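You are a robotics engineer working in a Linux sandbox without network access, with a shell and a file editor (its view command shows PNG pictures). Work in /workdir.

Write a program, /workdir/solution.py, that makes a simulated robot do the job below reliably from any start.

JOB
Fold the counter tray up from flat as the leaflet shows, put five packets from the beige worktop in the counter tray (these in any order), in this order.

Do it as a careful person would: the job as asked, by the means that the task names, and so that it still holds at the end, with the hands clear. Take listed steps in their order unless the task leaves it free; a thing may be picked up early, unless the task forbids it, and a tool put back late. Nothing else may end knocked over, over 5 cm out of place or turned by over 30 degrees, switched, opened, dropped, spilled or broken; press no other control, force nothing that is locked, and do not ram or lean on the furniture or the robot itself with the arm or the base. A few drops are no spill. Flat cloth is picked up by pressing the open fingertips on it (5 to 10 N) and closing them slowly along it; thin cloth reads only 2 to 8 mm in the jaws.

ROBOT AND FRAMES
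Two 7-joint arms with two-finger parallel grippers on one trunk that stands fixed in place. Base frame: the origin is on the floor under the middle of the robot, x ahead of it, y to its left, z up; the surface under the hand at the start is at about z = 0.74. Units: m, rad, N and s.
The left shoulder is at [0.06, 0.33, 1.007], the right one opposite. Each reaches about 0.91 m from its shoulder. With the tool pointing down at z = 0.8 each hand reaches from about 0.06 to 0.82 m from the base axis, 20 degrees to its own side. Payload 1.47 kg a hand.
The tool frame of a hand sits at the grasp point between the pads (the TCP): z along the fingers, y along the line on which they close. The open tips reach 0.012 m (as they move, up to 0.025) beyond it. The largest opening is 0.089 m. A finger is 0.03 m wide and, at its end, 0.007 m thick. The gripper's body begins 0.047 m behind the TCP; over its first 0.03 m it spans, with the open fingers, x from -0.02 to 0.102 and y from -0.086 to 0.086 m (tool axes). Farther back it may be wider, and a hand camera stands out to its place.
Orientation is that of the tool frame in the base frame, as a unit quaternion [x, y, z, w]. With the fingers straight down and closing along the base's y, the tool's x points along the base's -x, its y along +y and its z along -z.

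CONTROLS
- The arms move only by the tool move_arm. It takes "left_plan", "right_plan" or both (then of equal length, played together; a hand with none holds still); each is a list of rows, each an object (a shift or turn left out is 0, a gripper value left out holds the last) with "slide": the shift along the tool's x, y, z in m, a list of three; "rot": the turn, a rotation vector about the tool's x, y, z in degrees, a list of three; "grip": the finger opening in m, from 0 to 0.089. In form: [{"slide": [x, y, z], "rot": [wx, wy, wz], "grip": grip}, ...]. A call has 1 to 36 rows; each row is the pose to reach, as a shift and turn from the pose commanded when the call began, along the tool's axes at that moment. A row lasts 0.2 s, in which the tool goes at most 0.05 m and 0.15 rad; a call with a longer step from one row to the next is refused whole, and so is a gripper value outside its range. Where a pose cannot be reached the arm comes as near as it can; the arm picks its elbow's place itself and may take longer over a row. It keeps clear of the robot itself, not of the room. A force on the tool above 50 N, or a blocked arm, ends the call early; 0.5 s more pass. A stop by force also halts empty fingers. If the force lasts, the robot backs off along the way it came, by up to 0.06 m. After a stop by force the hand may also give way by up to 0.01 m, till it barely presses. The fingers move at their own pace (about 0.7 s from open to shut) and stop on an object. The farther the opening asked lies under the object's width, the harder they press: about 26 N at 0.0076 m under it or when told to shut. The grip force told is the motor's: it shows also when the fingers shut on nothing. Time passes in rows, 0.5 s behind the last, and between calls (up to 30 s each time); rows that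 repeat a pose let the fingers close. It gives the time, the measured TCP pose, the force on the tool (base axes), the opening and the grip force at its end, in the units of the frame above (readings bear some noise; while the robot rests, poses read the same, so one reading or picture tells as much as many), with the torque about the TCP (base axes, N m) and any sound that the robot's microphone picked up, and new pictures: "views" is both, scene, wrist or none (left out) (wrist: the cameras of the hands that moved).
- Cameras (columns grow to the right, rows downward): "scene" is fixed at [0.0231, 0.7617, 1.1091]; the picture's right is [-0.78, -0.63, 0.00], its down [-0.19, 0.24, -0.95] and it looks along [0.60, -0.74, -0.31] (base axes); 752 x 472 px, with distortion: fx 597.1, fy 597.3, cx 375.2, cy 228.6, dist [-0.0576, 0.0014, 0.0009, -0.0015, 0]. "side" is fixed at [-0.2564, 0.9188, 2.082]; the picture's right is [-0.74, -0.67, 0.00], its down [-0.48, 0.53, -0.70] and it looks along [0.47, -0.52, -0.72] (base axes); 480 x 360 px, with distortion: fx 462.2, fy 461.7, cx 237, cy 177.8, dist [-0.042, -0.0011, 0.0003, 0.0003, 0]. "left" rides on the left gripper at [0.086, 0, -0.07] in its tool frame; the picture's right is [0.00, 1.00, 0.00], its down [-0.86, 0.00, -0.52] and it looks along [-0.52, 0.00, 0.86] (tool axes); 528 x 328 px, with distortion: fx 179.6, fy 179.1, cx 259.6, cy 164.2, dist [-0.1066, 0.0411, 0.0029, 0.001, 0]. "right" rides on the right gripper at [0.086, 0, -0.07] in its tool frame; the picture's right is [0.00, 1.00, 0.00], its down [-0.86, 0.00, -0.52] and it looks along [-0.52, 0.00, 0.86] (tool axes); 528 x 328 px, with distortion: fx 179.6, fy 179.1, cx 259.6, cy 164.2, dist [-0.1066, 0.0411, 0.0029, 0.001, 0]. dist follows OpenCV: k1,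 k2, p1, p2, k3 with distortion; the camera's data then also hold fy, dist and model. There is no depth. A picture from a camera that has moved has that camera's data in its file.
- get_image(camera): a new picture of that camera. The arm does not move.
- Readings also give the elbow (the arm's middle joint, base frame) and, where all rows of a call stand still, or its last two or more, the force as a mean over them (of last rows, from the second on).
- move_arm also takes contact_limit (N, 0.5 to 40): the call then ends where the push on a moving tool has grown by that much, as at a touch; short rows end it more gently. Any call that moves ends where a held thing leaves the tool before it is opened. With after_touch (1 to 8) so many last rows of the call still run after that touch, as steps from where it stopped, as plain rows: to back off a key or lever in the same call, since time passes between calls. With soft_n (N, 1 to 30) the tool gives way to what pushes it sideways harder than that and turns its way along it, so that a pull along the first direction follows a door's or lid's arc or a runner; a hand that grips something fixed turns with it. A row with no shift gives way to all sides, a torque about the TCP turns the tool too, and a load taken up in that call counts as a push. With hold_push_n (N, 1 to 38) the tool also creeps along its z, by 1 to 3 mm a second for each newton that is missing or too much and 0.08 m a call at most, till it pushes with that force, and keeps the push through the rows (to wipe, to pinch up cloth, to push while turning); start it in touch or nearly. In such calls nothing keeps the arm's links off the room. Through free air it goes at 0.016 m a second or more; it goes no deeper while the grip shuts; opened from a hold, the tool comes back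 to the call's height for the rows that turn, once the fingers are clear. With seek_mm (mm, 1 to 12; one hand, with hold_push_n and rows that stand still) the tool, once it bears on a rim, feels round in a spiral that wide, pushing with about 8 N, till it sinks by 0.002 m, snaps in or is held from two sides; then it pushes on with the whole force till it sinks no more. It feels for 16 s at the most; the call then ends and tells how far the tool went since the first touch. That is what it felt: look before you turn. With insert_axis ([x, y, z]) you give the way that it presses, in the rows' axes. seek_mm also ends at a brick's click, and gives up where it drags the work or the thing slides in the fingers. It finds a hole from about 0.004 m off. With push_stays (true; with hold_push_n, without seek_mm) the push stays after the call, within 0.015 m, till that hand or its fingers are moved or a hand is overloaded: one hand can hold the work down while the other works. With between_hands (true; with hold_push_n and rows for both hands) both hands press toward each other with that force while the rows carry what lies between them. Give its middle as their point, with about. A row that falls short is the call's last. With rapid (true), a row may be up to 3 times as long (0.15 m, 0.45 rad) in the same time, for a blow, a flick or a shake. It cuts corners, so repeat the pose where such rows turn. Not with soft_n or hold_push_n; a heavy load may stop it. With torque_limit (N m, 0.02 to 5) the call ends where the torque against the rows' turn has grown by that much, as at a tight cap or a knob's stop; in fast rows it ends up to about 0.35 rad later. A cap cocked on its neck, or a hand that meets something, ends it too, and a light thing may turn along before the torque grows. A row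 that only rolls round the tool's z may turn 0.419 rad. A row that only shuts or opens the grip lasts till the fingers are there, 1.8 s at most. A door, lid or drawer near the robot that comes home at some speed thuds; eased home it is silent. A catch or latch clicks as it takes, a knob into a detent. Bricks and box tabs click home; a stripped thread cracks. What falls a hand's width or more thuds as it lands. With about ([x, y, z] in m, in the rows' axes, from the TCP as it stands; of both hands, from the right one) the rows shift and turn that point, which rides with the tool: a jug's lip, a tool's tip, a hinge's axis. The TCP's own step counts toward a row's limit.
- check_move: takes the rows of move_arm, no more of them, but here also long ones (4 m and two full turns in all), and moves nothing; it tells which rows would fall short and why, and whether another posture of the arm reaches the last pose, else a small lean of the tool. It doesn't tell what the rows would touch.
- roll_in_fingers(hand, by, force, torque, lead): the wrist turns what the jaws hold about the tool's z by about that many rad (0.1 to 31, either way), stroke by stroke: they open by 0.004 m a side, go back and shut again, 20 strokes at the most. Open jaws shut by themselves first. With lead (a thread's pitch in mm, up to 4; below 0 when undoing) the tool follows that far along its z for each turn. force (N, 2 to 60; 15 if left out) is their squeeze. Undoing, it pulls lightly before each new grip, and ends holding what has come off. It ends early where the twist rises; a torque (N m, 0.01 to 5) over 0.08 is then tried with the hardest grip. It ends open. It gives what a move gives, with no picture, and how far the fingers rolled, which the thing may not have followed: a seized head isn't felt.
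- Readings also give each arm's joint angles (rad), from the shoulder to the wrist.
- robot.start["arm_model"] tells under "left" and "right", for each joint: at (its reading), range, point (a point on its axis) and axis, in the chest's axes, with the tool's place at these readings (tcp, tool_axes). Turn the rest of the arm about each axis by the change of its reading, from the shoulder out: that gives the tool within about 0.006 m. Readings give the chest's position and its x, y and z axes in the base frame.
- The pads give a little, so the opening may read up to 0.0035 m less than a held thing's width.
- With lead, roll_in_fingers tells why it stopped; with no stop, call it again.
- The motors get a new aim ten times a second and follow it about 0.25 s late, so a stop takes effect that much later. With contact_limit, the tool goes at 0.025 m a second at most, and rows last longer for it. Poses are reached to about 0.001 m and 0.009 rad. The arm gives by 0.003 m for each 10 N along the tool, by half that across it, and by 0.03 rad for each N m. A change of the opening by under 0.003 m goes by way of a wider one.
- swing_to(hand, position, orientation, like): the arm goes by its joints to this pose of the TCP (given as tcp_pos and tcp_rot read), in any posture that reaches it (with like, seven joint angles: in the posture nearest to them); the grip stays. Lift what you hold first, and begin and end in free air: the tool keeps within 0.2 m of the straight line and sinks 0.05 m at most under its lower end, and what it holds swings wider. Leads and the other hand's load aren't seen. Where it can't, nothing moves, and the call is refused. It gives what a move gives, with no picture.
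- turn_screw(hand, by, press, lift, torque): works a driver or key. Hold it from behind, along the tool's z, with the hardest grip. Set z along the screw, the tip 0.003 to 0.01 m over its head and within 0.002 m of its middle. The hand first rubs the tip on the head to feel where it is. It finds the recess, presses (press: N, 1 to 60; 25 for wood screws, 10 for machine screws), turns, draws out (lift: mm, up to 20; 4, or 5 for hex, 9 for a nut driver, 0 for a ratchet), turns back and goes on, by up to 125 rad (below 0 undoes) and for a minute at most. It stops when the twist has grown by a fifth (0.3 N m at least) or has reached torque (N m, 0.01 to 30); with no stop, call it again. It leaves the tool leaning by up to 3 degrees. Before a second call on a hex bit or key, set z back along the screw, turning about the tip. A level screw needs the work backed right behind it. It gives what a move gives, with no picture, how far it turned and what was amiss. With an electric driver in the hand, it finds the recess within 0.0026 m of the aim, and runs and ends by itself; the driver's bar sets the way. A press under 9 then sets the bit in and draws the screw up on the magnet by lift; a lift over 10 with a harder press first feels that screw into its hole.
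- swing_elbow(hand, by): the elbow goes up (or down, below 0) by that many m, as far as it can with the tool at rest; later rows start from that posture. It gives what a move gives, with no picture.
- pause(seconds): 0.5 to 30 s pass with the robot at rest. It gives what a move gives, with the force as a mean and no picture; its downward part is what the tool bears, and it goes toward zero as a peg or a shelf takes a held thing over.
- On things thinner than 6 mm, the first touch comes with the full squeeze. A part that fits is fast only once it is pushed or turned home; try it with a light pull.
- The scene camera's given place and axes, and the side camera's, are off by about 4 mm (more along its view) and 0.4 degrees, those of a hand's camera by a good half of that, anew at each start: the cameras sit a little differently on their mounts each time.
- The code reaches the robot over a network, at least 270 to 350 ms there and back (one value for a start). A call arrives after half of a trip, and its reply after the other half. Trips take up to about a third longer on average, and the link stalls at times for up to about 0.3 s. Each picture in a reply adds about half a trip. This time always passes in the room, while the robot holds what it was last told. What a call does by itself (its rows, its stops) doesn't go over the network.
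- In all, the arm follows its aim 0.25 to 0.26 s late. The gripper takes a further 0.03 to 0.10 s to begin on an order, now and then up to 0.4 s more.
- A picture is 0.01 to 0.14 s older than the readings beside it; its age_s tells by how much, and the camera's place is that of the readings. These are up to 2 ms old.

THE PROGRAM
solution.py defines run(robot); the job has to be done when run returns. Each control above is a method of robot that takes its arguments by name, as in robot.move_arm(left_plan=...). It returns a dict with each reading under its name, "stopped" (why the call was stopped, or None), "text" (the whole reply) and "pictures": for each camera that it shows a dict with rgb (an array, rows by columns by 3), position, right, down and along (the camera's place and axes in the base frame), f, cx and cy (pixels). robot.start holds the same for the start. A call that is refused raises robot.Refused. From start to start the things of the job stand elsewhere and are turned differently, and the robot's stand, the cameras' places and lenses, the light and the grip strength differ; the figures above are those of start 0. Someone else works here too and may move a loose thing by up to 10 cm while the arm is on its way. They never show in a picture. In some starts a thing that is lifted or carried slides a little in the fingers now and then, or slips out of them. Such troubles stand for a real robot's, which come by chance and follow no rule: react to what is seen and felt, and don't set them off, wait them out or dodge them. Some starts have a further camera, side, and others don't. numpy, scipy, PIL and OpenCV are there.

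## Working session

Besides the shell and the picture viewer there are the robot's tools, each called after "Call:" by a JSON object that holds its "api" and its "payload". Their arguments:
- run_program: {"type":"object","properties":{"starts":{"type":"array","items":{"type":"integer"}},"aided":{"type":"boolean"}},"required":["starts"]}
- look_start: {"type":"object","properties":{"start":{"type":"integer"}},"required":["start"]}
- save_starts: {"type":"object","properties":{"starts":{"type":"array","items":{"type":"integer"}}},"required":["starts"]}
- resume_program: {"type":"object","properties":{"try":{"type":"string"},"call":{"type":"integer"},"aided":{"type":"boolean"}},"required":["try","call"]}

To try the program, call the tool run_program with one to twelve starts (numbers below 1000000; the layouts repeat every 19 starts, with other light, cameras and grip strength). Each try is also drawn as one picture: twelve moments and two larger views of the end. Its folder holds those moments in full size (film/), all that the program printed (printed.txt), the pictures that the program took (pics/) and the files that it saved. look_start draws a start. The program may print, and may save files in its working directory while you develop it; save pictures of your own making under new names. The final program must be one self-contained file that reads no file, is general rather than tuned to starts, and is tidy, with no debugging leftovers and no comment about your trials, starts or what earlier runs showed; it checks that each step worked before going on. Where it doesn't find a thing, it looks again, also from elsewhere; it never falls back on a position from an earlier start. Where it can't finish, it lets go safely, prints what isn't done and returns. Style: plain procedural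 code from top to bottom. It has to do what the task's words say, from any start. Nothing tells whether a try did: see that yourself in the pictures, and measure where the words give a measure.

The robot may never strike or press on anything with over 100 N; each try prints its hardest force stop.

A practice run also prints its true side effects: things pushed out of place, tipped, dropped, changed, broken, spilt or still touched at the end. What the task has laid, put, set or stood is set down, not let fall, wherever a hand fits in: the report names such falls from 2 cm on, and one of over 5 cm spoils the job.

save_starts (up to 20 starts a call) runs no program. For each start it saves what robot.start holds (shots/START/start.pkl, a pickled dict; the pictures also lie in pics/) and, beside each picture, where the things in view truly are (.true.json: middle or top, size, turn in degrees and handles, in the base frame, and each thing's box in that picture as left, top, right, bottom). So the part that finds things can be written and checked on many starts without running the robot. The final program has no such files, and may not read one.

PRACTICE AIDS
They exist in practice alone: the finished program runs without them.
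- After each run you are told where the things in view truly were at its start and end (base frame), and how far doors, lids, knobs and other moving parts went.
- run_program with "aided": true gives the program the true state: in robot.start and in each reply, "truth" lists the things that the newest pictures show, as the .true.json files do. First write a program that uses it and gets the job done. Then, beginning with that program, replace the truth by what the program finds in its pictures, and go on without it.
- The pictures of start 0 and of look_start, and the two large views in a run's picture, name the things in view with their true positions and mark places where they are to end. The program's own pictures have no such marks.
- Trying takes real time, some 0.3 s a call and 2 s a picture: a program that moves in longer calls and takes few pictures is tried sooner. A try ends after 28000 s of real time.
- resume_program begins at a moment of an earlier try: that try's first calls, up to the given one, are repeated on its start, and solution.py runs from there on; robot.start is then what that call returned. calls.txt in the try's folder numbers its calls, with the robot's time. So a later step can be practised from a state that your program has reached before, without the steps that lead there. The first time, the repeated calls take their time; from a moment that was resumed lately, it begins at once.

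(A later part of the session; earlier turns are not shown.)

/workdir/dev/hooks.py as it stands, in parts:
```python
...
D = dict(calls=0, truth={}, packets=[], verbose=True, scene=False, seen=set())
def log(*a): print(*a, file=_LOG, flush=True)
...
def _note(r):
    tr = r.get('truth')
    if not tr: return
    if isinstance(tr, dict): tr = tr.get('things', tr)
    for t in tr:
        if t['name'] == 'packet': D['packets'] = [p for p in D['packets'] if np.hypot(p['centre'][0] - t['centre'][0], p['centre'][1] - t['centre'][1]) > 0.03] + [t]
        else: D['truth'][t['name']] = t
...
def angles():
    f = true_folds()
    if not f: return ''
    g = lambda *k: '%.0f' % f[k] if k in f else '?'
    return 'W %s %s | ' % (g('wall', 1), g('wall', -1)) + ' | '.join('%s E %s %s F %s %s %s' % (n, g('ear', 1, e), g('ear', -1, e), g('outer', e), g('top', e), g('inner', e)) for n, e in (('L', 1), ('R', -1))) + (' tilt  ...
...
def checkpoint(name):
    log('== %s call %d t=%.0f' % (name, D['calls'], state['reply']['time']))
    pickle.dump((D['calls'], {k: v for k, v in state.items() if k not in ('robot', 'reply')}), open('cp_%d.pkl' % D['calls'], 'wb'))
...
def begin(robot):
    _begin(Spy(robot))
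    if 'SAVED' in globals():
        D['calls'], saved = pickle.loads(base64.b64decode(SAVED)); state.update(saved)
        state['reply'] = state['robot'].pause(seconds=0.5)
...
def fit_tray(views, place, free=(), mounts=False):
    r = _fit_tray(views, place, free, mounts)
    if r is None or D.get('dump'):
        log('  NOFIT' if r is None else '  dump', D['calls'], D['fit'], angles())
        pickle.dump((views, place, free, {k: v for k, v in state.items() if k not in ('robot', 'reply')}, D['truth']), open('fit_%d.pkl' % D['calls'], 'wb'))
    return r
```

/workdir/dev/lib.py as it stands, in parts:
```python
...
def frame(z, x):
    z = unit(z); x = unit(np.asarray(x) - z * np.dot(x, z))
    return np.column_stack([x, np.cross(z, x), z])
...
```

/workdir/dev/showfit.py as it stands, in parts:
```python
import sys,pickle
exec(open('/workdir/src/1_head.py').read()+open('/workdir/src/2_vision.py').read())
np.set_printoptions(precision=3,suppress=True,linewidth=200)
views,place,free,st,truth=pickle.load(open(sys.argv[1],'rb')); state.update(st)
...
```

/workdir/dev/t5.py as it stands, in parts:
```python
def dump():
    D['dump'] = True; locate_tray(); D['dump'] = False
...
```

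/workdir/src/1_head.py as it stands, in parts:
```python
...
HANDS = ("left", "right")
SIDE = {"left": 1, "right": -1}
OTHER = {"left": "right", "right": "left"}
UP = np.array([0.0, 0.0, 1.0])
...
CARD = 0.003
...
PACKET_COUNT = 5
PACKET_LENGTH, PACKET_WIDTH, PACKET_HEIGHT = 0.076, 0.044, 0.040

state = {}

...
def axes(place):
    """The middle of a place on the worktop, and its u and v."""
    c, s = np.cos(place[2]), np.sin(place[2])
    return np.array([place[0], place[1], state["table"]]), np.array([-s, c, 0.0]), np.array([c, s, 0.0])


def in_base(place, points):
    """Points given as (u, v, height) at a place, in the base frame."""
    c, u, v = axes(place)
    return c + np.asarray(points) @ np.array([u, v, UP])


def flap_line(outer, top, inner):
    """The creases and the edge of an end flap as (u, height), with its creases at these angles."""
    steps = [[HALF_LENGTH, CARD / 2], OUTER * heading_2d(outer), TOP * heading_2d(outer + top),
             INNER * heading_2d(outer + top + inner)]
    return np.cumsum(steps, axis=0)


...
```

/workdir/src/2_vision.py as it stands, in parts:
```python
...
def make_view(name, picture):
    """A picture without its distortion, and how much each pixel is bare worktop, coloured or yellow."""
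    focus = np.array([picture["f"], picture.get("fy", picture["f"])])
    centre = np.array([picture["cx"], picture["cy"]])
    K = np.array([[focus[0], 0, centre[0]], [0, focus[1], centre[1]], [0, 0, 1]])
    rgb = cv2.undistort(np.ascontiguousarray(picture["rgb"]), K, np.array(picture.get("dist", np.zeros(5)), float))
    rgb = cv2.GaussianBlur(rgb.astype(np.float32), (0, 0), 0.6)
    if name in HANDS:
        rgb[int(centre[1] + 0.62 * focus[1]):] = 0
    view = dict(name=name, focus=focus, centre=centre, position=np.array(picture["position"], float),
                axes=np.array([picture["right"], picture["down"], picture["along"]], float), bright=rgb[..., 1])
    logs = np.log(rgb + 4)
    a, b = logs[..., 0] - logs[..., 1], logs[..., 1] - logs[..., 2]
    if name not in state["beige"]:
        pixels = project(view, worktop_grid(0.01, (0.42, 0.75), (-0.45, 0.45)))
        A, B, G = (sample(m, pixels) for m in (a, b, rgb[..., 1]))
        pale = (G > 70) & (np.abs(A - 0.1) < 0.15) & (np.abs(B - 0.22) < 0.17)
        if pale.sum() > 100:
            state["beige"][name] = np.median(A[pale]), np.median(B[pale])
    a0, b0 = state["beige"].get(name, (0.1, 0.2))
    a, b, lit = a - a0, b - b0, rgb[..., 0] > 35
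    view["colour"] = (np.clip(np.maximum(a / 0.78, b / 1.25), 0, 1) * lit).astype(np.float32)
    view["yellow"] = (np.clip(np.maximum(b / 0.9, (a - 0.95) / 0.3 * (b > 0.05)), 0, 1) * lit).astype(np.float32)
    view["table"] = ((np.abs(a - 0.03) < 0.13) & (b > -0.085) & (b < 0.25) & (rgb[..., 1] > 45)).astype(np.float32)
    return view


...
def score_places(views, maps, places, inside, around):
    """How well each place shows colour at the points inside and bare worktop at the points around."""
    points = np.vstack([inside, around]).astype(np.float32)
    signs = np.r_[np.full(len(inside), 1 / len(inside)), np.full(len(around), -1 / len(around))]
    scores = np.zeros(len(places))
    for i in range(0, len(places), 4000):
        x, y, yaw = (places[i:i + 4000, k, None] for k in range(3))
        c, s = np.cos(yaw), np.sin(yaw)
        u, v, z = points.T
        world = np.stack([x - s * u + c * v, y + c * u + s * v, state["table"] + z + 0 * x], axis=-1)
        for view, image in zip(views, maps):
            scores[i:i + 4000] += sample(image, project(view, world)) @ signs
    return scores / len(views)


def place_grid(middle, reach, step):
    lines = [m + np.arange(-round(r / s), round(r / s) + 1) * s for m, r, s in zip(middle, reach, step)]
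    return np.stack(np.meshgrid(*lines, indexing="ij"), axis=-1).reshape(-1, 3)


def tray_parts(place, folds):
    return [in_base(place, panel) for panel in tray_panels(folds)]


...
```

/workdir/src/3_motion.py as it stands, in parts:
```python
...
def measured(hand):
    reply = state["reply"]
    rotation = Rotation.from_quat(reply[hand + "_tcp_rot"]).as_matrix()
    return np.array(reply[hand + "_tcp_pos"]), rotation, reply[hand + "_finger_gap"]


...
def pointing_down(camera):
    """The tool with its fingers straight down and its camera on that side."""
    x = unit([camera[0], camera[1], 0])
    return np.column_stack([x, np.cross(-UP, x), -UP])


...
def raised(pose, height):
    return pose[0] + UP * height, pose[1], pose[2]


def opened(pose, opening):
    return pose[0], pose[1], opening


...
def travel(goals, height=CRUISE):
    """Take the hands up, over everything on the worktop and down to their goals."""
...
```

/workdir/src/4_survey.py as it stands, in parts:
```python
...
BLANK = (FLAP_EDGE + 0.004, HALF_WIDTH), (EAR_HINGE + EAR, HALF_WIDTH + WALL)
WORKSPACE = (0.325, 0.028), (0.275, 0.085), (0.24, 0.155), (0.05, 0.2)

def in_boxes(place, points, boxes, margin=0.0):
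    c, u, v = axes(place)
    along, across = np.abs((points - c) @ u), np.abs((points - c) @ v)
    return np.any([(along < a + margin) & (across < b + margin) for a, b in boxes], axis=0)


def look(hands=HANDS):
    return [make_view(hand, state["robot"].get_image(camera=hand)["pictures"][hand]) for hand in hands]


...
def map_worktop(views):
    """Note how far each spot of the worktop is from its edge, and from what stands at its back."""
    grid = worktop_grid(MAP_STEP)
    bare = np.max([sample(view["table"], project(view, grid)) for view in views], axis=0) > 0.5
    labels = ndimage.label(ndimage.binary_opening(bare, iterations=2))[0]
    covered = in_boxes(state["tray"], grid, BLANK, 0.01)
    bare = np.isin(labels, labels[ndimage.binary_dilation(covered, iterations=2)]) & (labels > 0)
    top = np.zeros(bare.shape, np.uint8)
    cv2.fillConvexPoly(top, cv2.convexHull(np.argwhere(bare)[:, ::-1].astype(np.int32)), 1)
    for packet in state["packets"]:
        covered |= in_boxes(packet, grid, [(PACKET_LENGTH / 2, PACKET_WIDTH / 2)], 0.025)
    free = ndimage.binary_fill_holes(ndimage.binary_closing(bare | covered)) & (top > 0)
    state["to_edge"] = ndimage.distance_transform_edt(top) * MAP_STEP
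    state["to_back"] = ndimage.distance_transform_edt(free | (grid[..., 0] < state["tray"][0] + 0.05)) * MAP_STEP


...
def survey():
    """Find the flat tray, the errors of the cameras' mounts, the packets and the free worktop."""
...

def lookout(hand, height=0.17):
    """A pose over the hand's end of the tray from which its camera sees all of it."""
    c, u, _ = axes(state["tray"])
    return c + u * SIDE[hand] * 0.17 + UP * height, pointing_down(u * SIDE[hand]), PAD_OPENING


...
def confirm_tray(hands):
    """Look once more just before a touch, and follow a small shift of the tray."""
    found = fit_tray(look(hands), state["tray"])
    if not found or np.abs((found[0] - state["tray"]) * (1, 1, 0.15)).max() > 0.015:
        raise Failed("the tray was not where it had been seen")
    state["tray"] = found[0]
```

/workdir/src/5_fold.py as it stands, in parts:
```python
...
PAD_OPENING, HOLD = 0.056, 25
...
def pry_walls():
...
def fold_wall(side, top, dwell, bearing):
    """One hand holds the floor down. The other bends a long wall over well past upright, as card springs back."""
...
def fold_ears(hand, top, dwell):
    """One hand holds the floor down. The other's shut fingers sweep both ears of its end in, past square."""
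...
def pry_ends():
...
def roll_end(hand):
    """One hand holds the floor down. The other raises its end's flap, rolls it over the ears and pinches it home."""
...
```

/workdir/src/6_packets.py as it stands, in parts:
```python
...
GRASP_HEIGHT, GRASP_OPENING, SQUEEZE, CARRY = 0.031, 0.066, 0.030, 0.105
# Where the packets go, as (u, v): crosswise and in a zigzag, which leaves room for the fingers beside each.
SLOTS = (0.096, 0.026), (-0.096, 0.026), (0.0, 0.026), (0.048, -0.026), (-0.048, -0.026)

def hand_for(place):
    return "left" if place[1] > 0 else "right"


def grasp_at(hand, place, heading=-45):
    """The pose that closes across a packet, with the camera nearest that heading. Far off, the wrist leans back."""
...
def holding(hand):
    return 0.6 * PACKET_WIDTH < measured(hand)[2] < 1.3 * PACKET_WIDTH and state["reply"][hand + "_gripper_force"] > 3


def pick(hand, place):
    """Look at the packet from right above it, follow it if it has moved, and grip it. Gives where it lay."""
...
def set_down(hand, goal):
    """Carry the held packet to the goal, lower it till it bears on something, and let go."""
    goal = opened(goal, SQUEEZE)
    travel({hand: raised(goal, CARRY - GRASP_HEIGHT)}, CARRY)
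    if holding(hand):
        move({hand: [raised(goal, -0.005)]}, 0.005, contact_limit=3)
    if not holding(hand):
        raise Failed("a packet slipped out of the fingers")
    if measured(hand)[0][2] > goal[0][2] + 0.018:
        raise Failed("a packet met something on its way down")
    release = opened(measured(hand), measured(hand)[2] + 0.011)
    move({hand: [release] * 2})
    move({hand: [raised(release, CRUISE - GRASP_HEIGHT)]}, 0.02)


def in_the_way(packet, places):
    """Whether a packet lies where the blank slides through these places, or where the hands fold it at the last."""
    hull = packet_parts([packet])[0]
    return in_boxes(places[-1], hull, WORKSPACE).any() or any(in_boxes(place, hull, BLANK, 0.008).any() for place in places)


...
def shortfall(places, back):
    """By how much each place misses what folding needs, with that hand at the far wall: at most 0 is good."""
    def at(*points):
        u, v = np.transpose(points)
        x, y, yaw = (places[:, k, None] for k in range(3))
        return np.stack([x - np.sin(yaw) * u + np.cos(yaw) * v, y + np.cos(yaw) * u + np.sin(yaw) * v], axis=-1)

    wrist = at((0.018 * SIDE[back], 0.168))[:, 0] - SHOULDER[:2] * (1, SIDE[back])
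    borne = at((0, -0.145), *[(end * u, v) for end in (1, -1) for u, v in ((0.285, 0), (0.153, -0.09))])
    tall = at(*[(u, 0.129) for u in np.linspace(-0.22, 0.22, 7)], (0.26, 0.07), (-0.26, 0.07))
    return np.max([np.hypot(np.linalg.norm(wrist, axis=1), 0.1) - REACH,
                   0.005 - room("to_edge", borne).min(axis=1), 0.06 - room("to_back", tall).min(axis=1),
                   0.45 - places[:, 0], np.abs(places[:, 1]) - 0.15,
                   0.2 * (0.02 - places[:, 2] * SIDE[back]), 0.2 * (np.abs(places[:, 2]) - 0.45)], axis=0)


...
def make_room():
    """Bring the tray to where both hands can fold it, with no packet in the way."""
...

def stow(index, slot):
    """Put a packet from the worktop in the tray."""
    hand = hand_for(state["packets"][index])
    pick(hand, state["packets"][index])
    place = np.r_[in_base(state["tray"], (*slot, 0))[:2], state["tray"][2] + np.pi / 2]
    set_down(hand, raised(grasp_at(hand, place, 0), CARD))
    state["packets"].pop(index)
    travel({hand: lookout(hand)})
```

View /workdir/tmp/a.png

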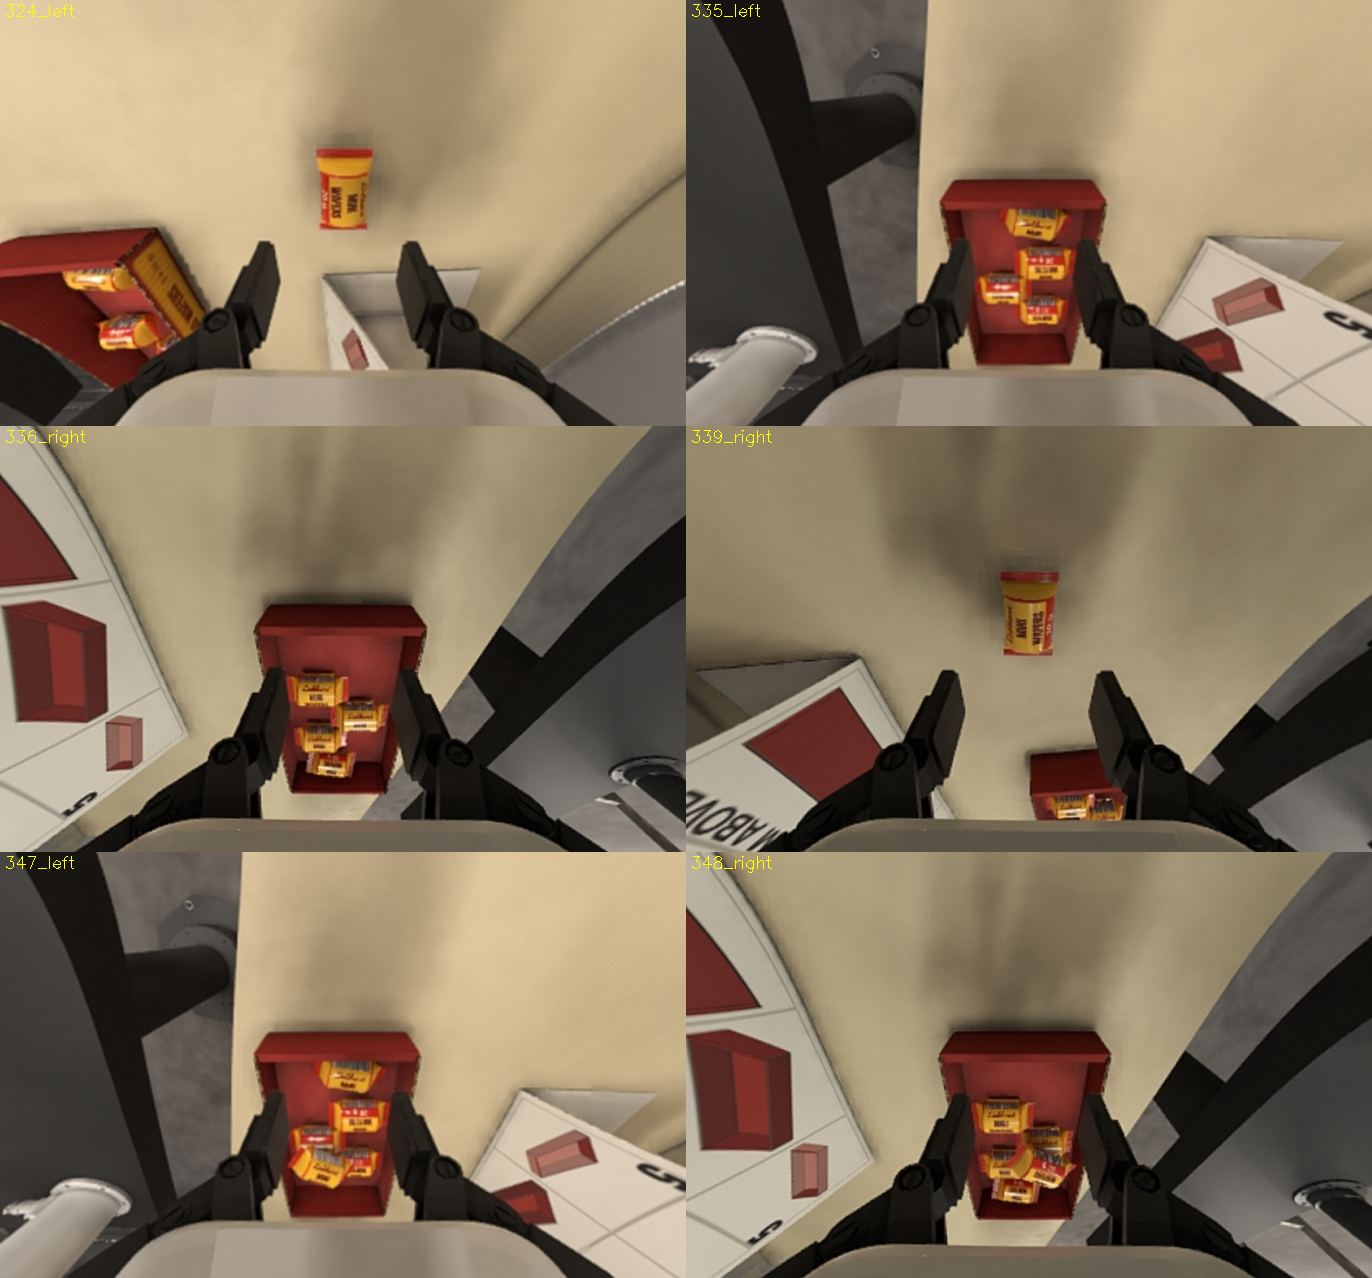

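View /workdir/tmp/b.png

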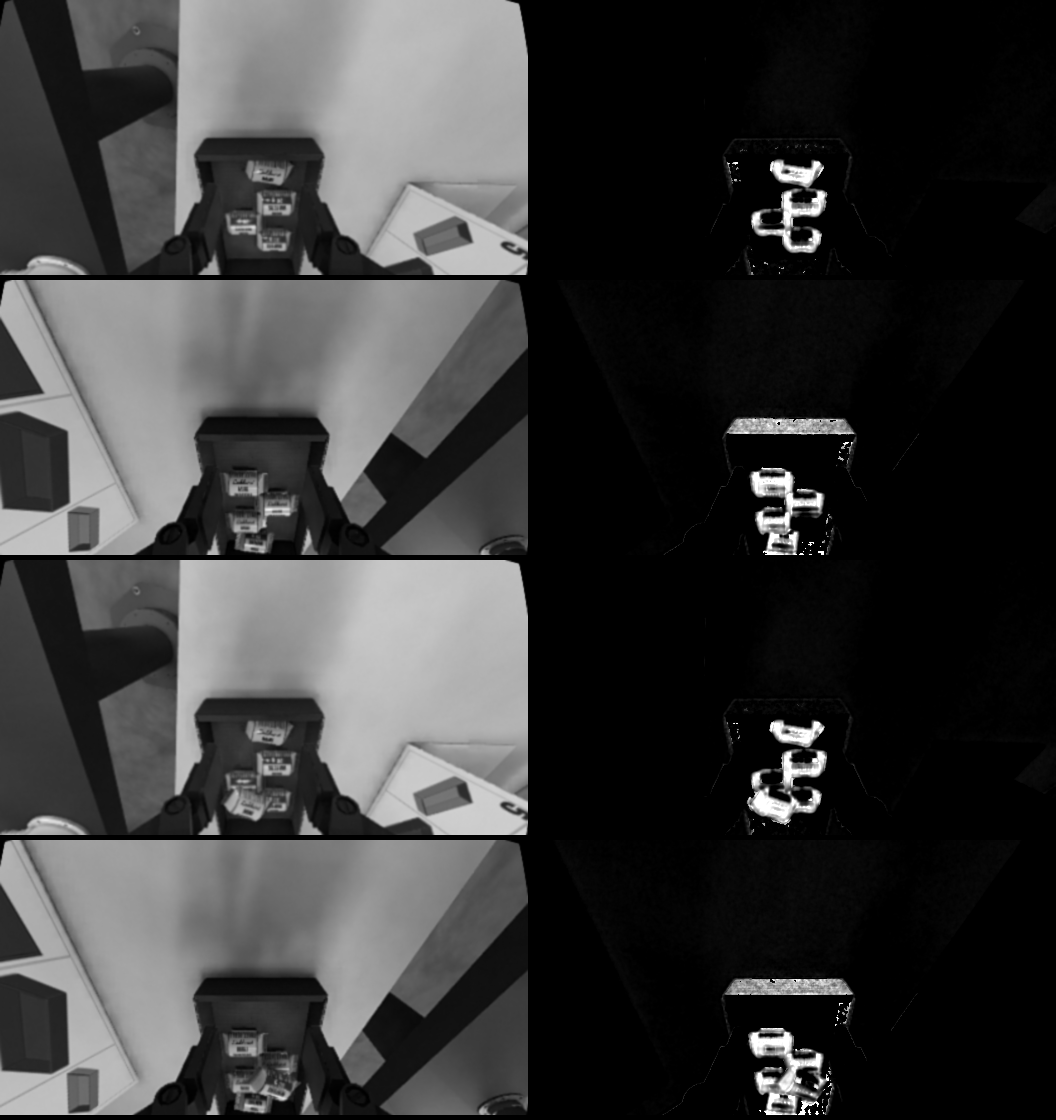

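```bash
cd /workdir; cp -r src src_bak1; python3 - <<'E'
p='src/1_head.py'; s=open(p).read()
a=s.index('def in_base(place, points):'); b=s.index('def flap_line')
s=s[:a]+'''def in_base(places, points):
    """Points given as (u, v, height) at a place, or at each of many places, in the base frame."""
    x, y, yaw = np.moveaxis(np.asarray(places)[..., None], -2, 0)
    u, v, height = np.asarray(points, float).T
    c, s = np.cos(yaw), np.sin(yaw)
    return np.stack(np.broadcast_arrays(x - s * u + c * v, y + c * u + s * v, state["table"] + height), axis=-1)


def clearance(place, points, boxes):
    """How far points lie outside boxes that are given as half sizes (u, v) round a place; below 0 inside."""
    c, u, v = axes(place)
    along, across = np.abs((points - c) @ u), np.abs((points - c) @ v)
    return np.min([np.maximum(along - a, across - b) for a, b in boxes], axis=0)


def place_grid(middle, reach, step):
    lines = [m + np.arange(-round(r / s), round(r / s) + 1) * s for m, r, s in zip(middle, reach, step)]
    return np.stack(np.meshgrid(*lines, indexing="ij"), axis=-1).reshape(-1, 3)


'''+s[b:]
s=s.replace("PACKET_LENGTH, PACKET_WIDTH, PACKET_HEIGHT = 0.076, 0.044, 0.040\n","PACKET_LENGTH, PACKET_WIDTH, PACKET_HEIGHT = 0.076, 0.044, 0.040\nPACKET_BOX = ((PACKET_LENGTH / 2, PACKET_WIDTH / 2),)\n")
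open(p,'w').write(s)

p='src/2_vision.py'; s=open(p).read()
a=s.index('def place_grid'); b=s.index('def tray_parts'); s=s[:a]+s[b:]
a=s.index("        x, y, yaw = (places[i:i + 4000"); b=s.index("        for view, image in zip(views, maps):\n            scores")
s=s[:a]+"        world = in_base(places[i:i + 4000], points)\n"+s[b:]
s=s.replace("points = np.vstack([inside, around]).astype(np.float32)","points = np.vstack([inside, around])")
s=s.replace('''view["colour"] = (np''','''view["redness"], view["red"] = a, rgb[..., 0]
    view["colour"] = (np''')
open(p,'w').write(s)

p='src/4_survey.py'; s=open(p).read()
a=s.index('def in_boxes'); b=s.index('def look('); s=s[:a]+s[b:]
s=s.replace('covered = in_boxes(state["tray"], grid, BLANK, 0.01)','covered = clearance(state["tray"], grid, BLANK) < 0.01')
s=s.replace('covered |= in_boxes(packet, grid, [(PACKET_LENGTH / 2, PACKET_WIDTH / 2)], 0.025)','covered |= clearance(packet, grid, PACKET_BOX) < 0.025')
s=s.replace('''def lookout(hand, height=0.17):
    """A pose over the hand's end of the tray from which its camera sees all of it."""
    c, u, _ = axes(state["tray"])
    return c + u * SIDE[hand] * 0.17 + UP * height, pointing_down(u * SIDE[hand]), PAD_OPENING
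''','''def lookout(hand, height=0.17, along=0.17):
    """A pose over the hand's end of the tray from which its camera sees all of it."""
    c, u, _ = axes(state["tray"])
    return c + u * SIDE[hand] * along + UP * height, pointing_down(u * SIDE[hand]), SQUEEZE if holding(hand) else PAD_OPENING


def look_inside():
    """Pictures of the tray's floor from right above."""
    c, u, v = axes(state["tray"])
    travel({hand: (c + u * side * 0.125 - v * 0.04 + UP * 0.14, pointing_down(v), PAD_OPENING) for hand, side in SIDE.items()})
    return look()
''')
open(p,'w').write(s)

p='src/6_packets.py'; s=open(p).read()
s=s.replace('''    return in_boxes(places[-1], hull, WORKSPACE).any() or any(in_boxes(place, hull, BLANK, 0.008).any() for place in places)''',
'''    return clearance(places[-1], hull, WORKSPACE).min() < 0 or any(clearance(place, hull, BLANK).min() < 0.008 for place in places)''')
a=s.index("    def at(*points):"); b=s.index("    wrist = at(")
s=s[:a]+'''    def at(*points):
        return in_base(places, [(u, v, 0) for u, v in points])[..., :2]

'''+s[b:]
s=s.replace('return "left" if place[1] > 0 else "right"','return "left" if place[1] > state["tray"][1] else "right"')
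a=s.index("def stow(index, slot):")
s=s[:a]+'''def slot_place(slot):
    """A place that is given from the tray's middle as (u, v, yaw), in the base frame."""
    return np.r_[in_base(state["tray"], [(*slot[:2], 0)])[0, :2], state["tray"][2] + slot[2]]


def stow(index, slot):
    """Put a packet in the tray."""
    hand = hand_for(state["packets"][index])
    travel({OTHER[hand]: lookout(OTHER[hand], 0.19, 0.26)})
    pick(hand, state["packets"].pop(index))
    goal = raised(grasp_at(hand, slot_place(slot), 0), CARD)
    travel({hand: opened(raised(goal, CARRY - GRASP_HEIGHT), SQUEEZE)}, CARRY)
    if holding(hand):
        confirm_tray(HANDS)
    set_down(hand, raised(grasp_at(hand, slot_place(slot), 0), CARD))
'''
s=s.replace("SLOTS = (0.096, 0.026), (-0.096, 0.026), (0.0, 0.026), (0.048, -0.026), (-0.048, -0.026)","SLOTS = [(0.048 * i, 0.028 * (-1) ** abs(i), np.pi / 2) for i in range(-2, 3)]")
s=s.replace("release = opened(measured(hand), measured(hand)[2] + 0.011)","release = opened(measured(hand), PACKET_WIDTH + 0.003)")
open(p,'w').write(s)
E
cat > dev/t4.py <<'E'
def run(robot):
    begin(robot); D['scene'] = False; D['dump'] = True
    try:
        survey(); checkpoint('surveyed')
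        make_room(); checkpoint('room')
        pry_walls(); checkpoint('pried')
        fold_wall(1, 148, 30, 18); fold_wall(-1, 148, 30, 18); checkpoint('walls')
        fold_ears('left', 152, 5); fold_ears('right', 152, 5); checkpoint('ears')
        pry_ends(); checkpoint('ends pried')
        roll_end('left'); checkpoint('left'); roll_end('right'); checkpoint('right')
        state['packets'].sort(key=lambda p: abs(p[1]))
        n = sum(hand_for(p) == 'right' for p in state['packets'])
        slots = {'left': SLOTS[n:], 'right': SLOTS[:n][::-1]}
        while state['packets']:
            try: stow(0, slots[hand_for(state['packets'][0])].pop(0))
            except Failed as e:
                log('FAILED', e)
                if any(holding(h) for h in HANDS): raise
                dump_views('inside', look_inside())
        dump_views('inside', look_inside())
        checkpoint('done')
    except Failed as e:
        import traceback; log('FAILED', e, [(f.name, f.lineno) for f in traceback.extract_tb(e.__traceback__)][1:3], angles()); state['robot'].get_image(camera='scene')
E
cat >> dev/hooks.py <<'E'
def dump_views(name, views):
    pickle.dump((views, {k: v for k, v in state.items() if k not in ('robot', 'reply')}, D['truth'], D['last_packets']), open('%s_%d.pkl' % (name, D['calls']), 'wb'))
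E
python3 - <<'E'
p='/workdir/dev/hooks.py'; s=open(p).read()
s=s.replace("    for t in tr:\n","    D['prev_packets'] = D.get('now_packets', []); D['now_packets'] = [t for t in tr if t['name'] == 'packet']; D['last_packets'] = D['now_packets'] + D['prev_packets']\n    for t in tr:\n",1)
s=s.replace("log('  NOFIT' if r is None else '  dump', D['calls'], D['fit'], angles())","if r is None: log('  NOFIT', D['calls'], D['fit'], angles())")
s=s.replace("pickle.dump((views, place, free,","pickle.dump(([{k: (x.astype(np.float16) if getattr(x, 'ndim', 0) == 2 and x.size > 100 else x) for k, x in w.items()} for w in views], place, free,")
open(p,'w').write(s)
E
cat dev/showfit.py; sh dev/mk.sh dev/t4.py; df -h /workdir | tail -1
```

```text
import sys,pickle
exec(open('/workdir/src/1_head.py').read()+open('/workdir/src/2_vision.py').read())
np.set_printoptions(precision=3,suppress=True,linewidth=200)
views,place,free,st,truth=pickle.load(open(sys.argv[1],'rb')); state.update(st)
shape=lambda x: tray_parts(x[:3],{**state['folds'],**dict(zip(free,x[3:]))})
guess=np.r_[place,[state['folds'][n] for n in free]]
x,err,share=fit_outline(views,shape,guess,np.r_[.02,.02,.1,[15.]*len(free)],packet_parts(state['packets']),(12,8,5,3,3))
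print(guess,x,err,share,truth.get('counter tray'))
ims=[]
for v in views:
    im=np.dstack([v['table']*120+v['bright']*.3,v['bright']*.6+v['yellow']*100,v['colour']*200+v['bright']*.2]).clip(0,255).astype(np.uint8)
    im=cv2.resize(im,None,fx=2,fy=2)
    for _,px,o in outlines(v,shape(x)+packet_parts(state['packets'])): cv2.polylines(im,[np.round(px[o]*2+.5).astype(np.int32)],True,(255,255,255),1)
    m=edge_matches(v,shape(x),3,np.zeros_like(v['table']))
    if m:
        for g in m['goal']: cv2.circle(im,tuple(np.round(g*2+.5).astype(int)),1,(0,255,0),-1)
    ims.append(im[:570])
cv2.imwrite('/workdir/tmp/a.png',np.vstack(ims))
/dev/vda        252G  1.8G   80G   3% /
```

Call:
{"api": "run_program", "payload": {"starts": [0,2], "aided": true}}

```text
start 0: the program ran to its end; ended at 80 s after 49 calls; force stops 1, the hardest at 50 N; side effects: counter tray is still touched; picture: runs/052_start0/film.png
truly, at the start (base frame, m): counter tray middle [0.541, 0.069, 0.741], turned -105.0 degrees; packet middle [0.403, 0.381, 0.76], turned -115.0 degrees; counter tray inside top [0.545, 0.068, 0.743], turned -105.0 degrees; packet middle [0.628, 0.394, 0.76], turned -93.0 degrees; packet middle [0.685, -0.355, 0.76], turned -86.0 degrees; packet middle [0.532, -0.256, 0.76], turned -89.0 degrees; packet middle [0.524, 0.405, 0.76], turned -85.0 degrees; counter tray right wall top middle [0.486, -0.133, 0.741], turned to 0.0 degrees (shut 90.0, open 0.0); counter tray right inner wall middle [0.478, -0.162, 0.741], turned to 0.0 degrees (shut 90.0, open 0.0); counter tray right outer wall middle [0.494, -0.105, 0.741], turned to 0.0 degrees (shut 90.0, open 0.0); counter tray right front ear middle [0.394, -0.082, 0.741], turned to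 0.0 degrees (shut 90.0, open 0.0); counter tray right back ear middle [0.591, -0.135, 0.741], turned to 0.0 degrees (shut 90.0, open 0.0); counter tray left front ear middle [0.491, 0.274, 0.741], turned to 0.0 degrees (shut 90.0, open 0.0); counter tray front wall middle [0.441, 0.096, 0.741], turned to 0.0 degrees (shut 90.0, open 0.0); counter tray back wall middle [0.641, 0.042, 0.741], turned to 0.0 degrees (shut 90.0, open 0.0); counter tray left outer wall middle [0.588, 0.243, 0.741], turned to 0.0 degrees (shut 90.0, open 0.0)
truly, at the end (base frame, m): counter tray middle [0.534, 0.061, 0.741], turned -106.0 degrees; packet middle [0.563, -0.285, 0.76], turned -90.0 degrees; counter tray inside top [0.537, 0.06, 0.743], turned -106.0 degrees; packet middle [0.629, 0.422, 0.76], turned -93.0 degrees; packet middle [0.685, -0.355, 0.76], turned -86.0 degrees; packet middle [0.403, 0.381, 0.76], turned -115.0 degrees; packet middle [0.524, 0.405, 0.76], turned -85.0 degrees; counter tray right outer wall middle [0.483, -0.111, 0.742], turned to 0.1 degrees (shut 90.0, open 0.0); counter tray left outer wall middle [0.584, 0.234, 0.742], turned to 0.1 degrees (shut 90.0, open 0.0); counter tray right wall top middle [0.475, -0.14, 0.742], turned to -0.0 degrees (shut 90.0, open 0.0); counter tray left wall top middle [0.592, 0.263, 0.742], turned to -0.0 degrees (shut 90.0, open 0.0); counter tray right front ear middle [0.384, -0.087, 0.742], turned to 0.0 degrees (shut 90.0, open 0.0); counter tray left front ear middle [0.488, 0.267, 0.742], turned to 0.0 degrees (shut 90.0, open 0.0); counter tray left back ear middle [0.683, 0.21, 0.742], turned to 0.0 degrees (shut 90.0, open 0.0); counter tray right inner wall middle [0.466, -0.168, 0.742], turned to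 -0.0 degrees (shut 90.0, open 0.0); counter tray right back ear middle [0.58, -0.144, 0.742], turned to 0.0 degrees (shut 90.0, open 0.0)
truly, parts that move: counter tray right wall top turns from 90 (shut) to 0 (open) degrees: 0 at the start, 0 to 0 on the way, -0 at the end; counter tray right inner wall turns from 90 (shut) to 0 (open) degrees: 0 at the start, 0 to 0 on the way, -0 at the end; counter tray right outer wall turns from 90 (shut) to 0 (open) degrees: 0 at the start, 0 to 0.1 on the way, 0.1 at the end; counter tray right front ear turns from 90 (shut) to 0 (open) degrees: 0 at the start, 0 to 0 on the way, 0 at the end; counter tray right back ear turns from 90 (shut) to 0 (open) degrees: 0 at the start, 0 to 0 on the way, 0 at the end; counter tray left front ear turns from 90 (shut) to 0 (open) degrees: 0 at the start, 0 to 0 on the way, 0 at the end; counter tray front wall turns from 90 (shut) to 0 (open) degrees: 0 at the start, 0 to 0 on the way, 0 at the end; counter tray back wall turns from 90 (shut) to 0 (open) degrees: 0 at the start, 0 to 0 on the way, 0 at the end

start 2: the program ran to its end; ended at 620 s after 261 calls; force stops 0; side effects: taster is still touched; taster is still touched; picture: runs/052_start2/film.png
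truly, at the start (base frame, m): counter tray middle [0.56, -0.008, 0.741], turned 95.0 degrees; packet middle [0.716, 0.296, 0.76], turned -57.0 degrees; counter tray inside top [0.556, -0.009, 0.743], turned 95.0 degrees; packet middle [0.473, -0.378, 0.76], turned -61.0 degrees; packet middle [0.702, -0.295, 0.76], turned -93.0 degrees; packet middle [0.569, 0.354, 0.76], turned -82.0 degrees; packet middle [0.458, 0.342, 0.76], turned -96.0 degrees; counter tray left back ear middle [0.474, -0.2, 0.741], turned to 0.0 degrees (shut 90.0, open 0.0); counter tray right back ear middle [0.444, 0.167, 0.741], turned to 0.0 degrees (shut 90.0, open 0.0); counter tray right outer wall middle [0.546, 0.171, 0.741], turned to 0.0 degrees (shut 90.0, open 0.0); counter tray right wall top middle [0.543, 0.201, 0.741], turned to 0.0 degrees (shut 90.0, open 0.0); counter tray right inner wall middle [0.541, 0.23, 0.741], turned to 0.0 degrees (shut 90.0, open 0.0); counter tray left outer wall middle [0.575, -0.188, 0.741], turned to 0.0 degrees (shut 90.0, open 0.0); counter tray back wall middle [0.458, -0.017, 0.741], turned to 0.0 degrees (shut 90.0, open 0.0); counter tray left wall top middle [0.578, -0.217, 0.741], turned to 0.0 degrees (shut 90.0, open 0.0); counter tray left inner wall middle [0.58, -0.247, 0.741], turned to 0.0 degrees (shut 90.0, open 0.0)
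truly, at the end (base frame, m): counter tray middle [0.507, 0.006, 0.741], turned 98.0 degrees; packet middle [0.43, 0.387, 0.76], turned -95.0 degrees; counter tray inside top [0.503, 0.006, 0.743], turned 98.0 degrees; packet middle [0.547, -0.056, 0.762], turned 15.0 degrees; packet middle [0.533, 0.01, 0.763], turned -171.0 degrees; packet middle [0.468, 0.049, 0.763], turned -171.0 degrees; packet middle [0.553, -0.085, 0.796], turned 9.0 degrees; counter tray left wall top middle [0.529, -0.142, 0.796], turned to 69.7 degrees (shut 90.0, open 0.0); counter tray left front ear middle [0.572, -0.136, 0.769], turned to 89.6 degrees (shut 90.0, open 0.0); counter tray left inner wall middle [0.528, -0.138, 0.771], turned to 108.2 degrees (shut 90.0, open 0.0); counter tray left outer wall middle [0.529, -0.145, 0.768], turned to 89.8 degrees (shut 90.0, open 0.0); counter tray left back ear middle [0.486, -0.148, 0.768], turned to 89.7 degrees (shut 90.0, open 0.0); counter tray front wall middle [0.584, 0.018, 0.768], turned to 86.8 degrees (shut 90.0, open 0.0); counter tray back wall middle [0.43, -0.005, 0.768], turned to 88.6 degrees (shut 90.0, open 0.0); counter tray right wall top middle [0.484, 0.155, 0.795], turned to 89.4 degrees (shut 90.0, open 0.0); counter tray right outer wall middle [0.484, 0.158, 0.768], turned to 89.5 degrees (shut 90.0, open 0.0)
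truly, parts that move: counter tray left back ear turns from 90 (shut) to 0 (open) degrees: 0 at the start, -27.9 to 154.6 on the way, 89.7 at the end; counter tray right back ear turns from 90 (shut) to 0 (open) degrees: 0 at the start, -27.9 to 150.1 on the way, 89.6 at the end; counter tray right outer wall turns from 90 (shut) to 0 (open) degrees: 0 at the start, -0.1 to 91.5 on the way, 89.5 at the end; counter tray right wall top turns from 90 (shut) to 0 (open) degrees: 0 at the start, 0 to 96.6 on the way, 89.4 at the end; counter tray right inner wall turns from 90 (shut) to 0 (open) degrees: 0 at the start, 0 to 108.6 on the way, 89.8 at the end; counter tray left outer wall turns from 90 (shut) to 0 (open) degrees: 0 at the start, -0.1 to 90.5 on the way, 89.8 at the end; counter tray back wall turns from 90 (shut) to 0 (open) degrees: 0 at the start, 0 to 146.1 on the way, 88.6 at the end; counter tray left wall top turns from 90 (shut) to 0 (open) degrees: 0 at the start, 0 to 98 on the way, 69.7 at the end
```

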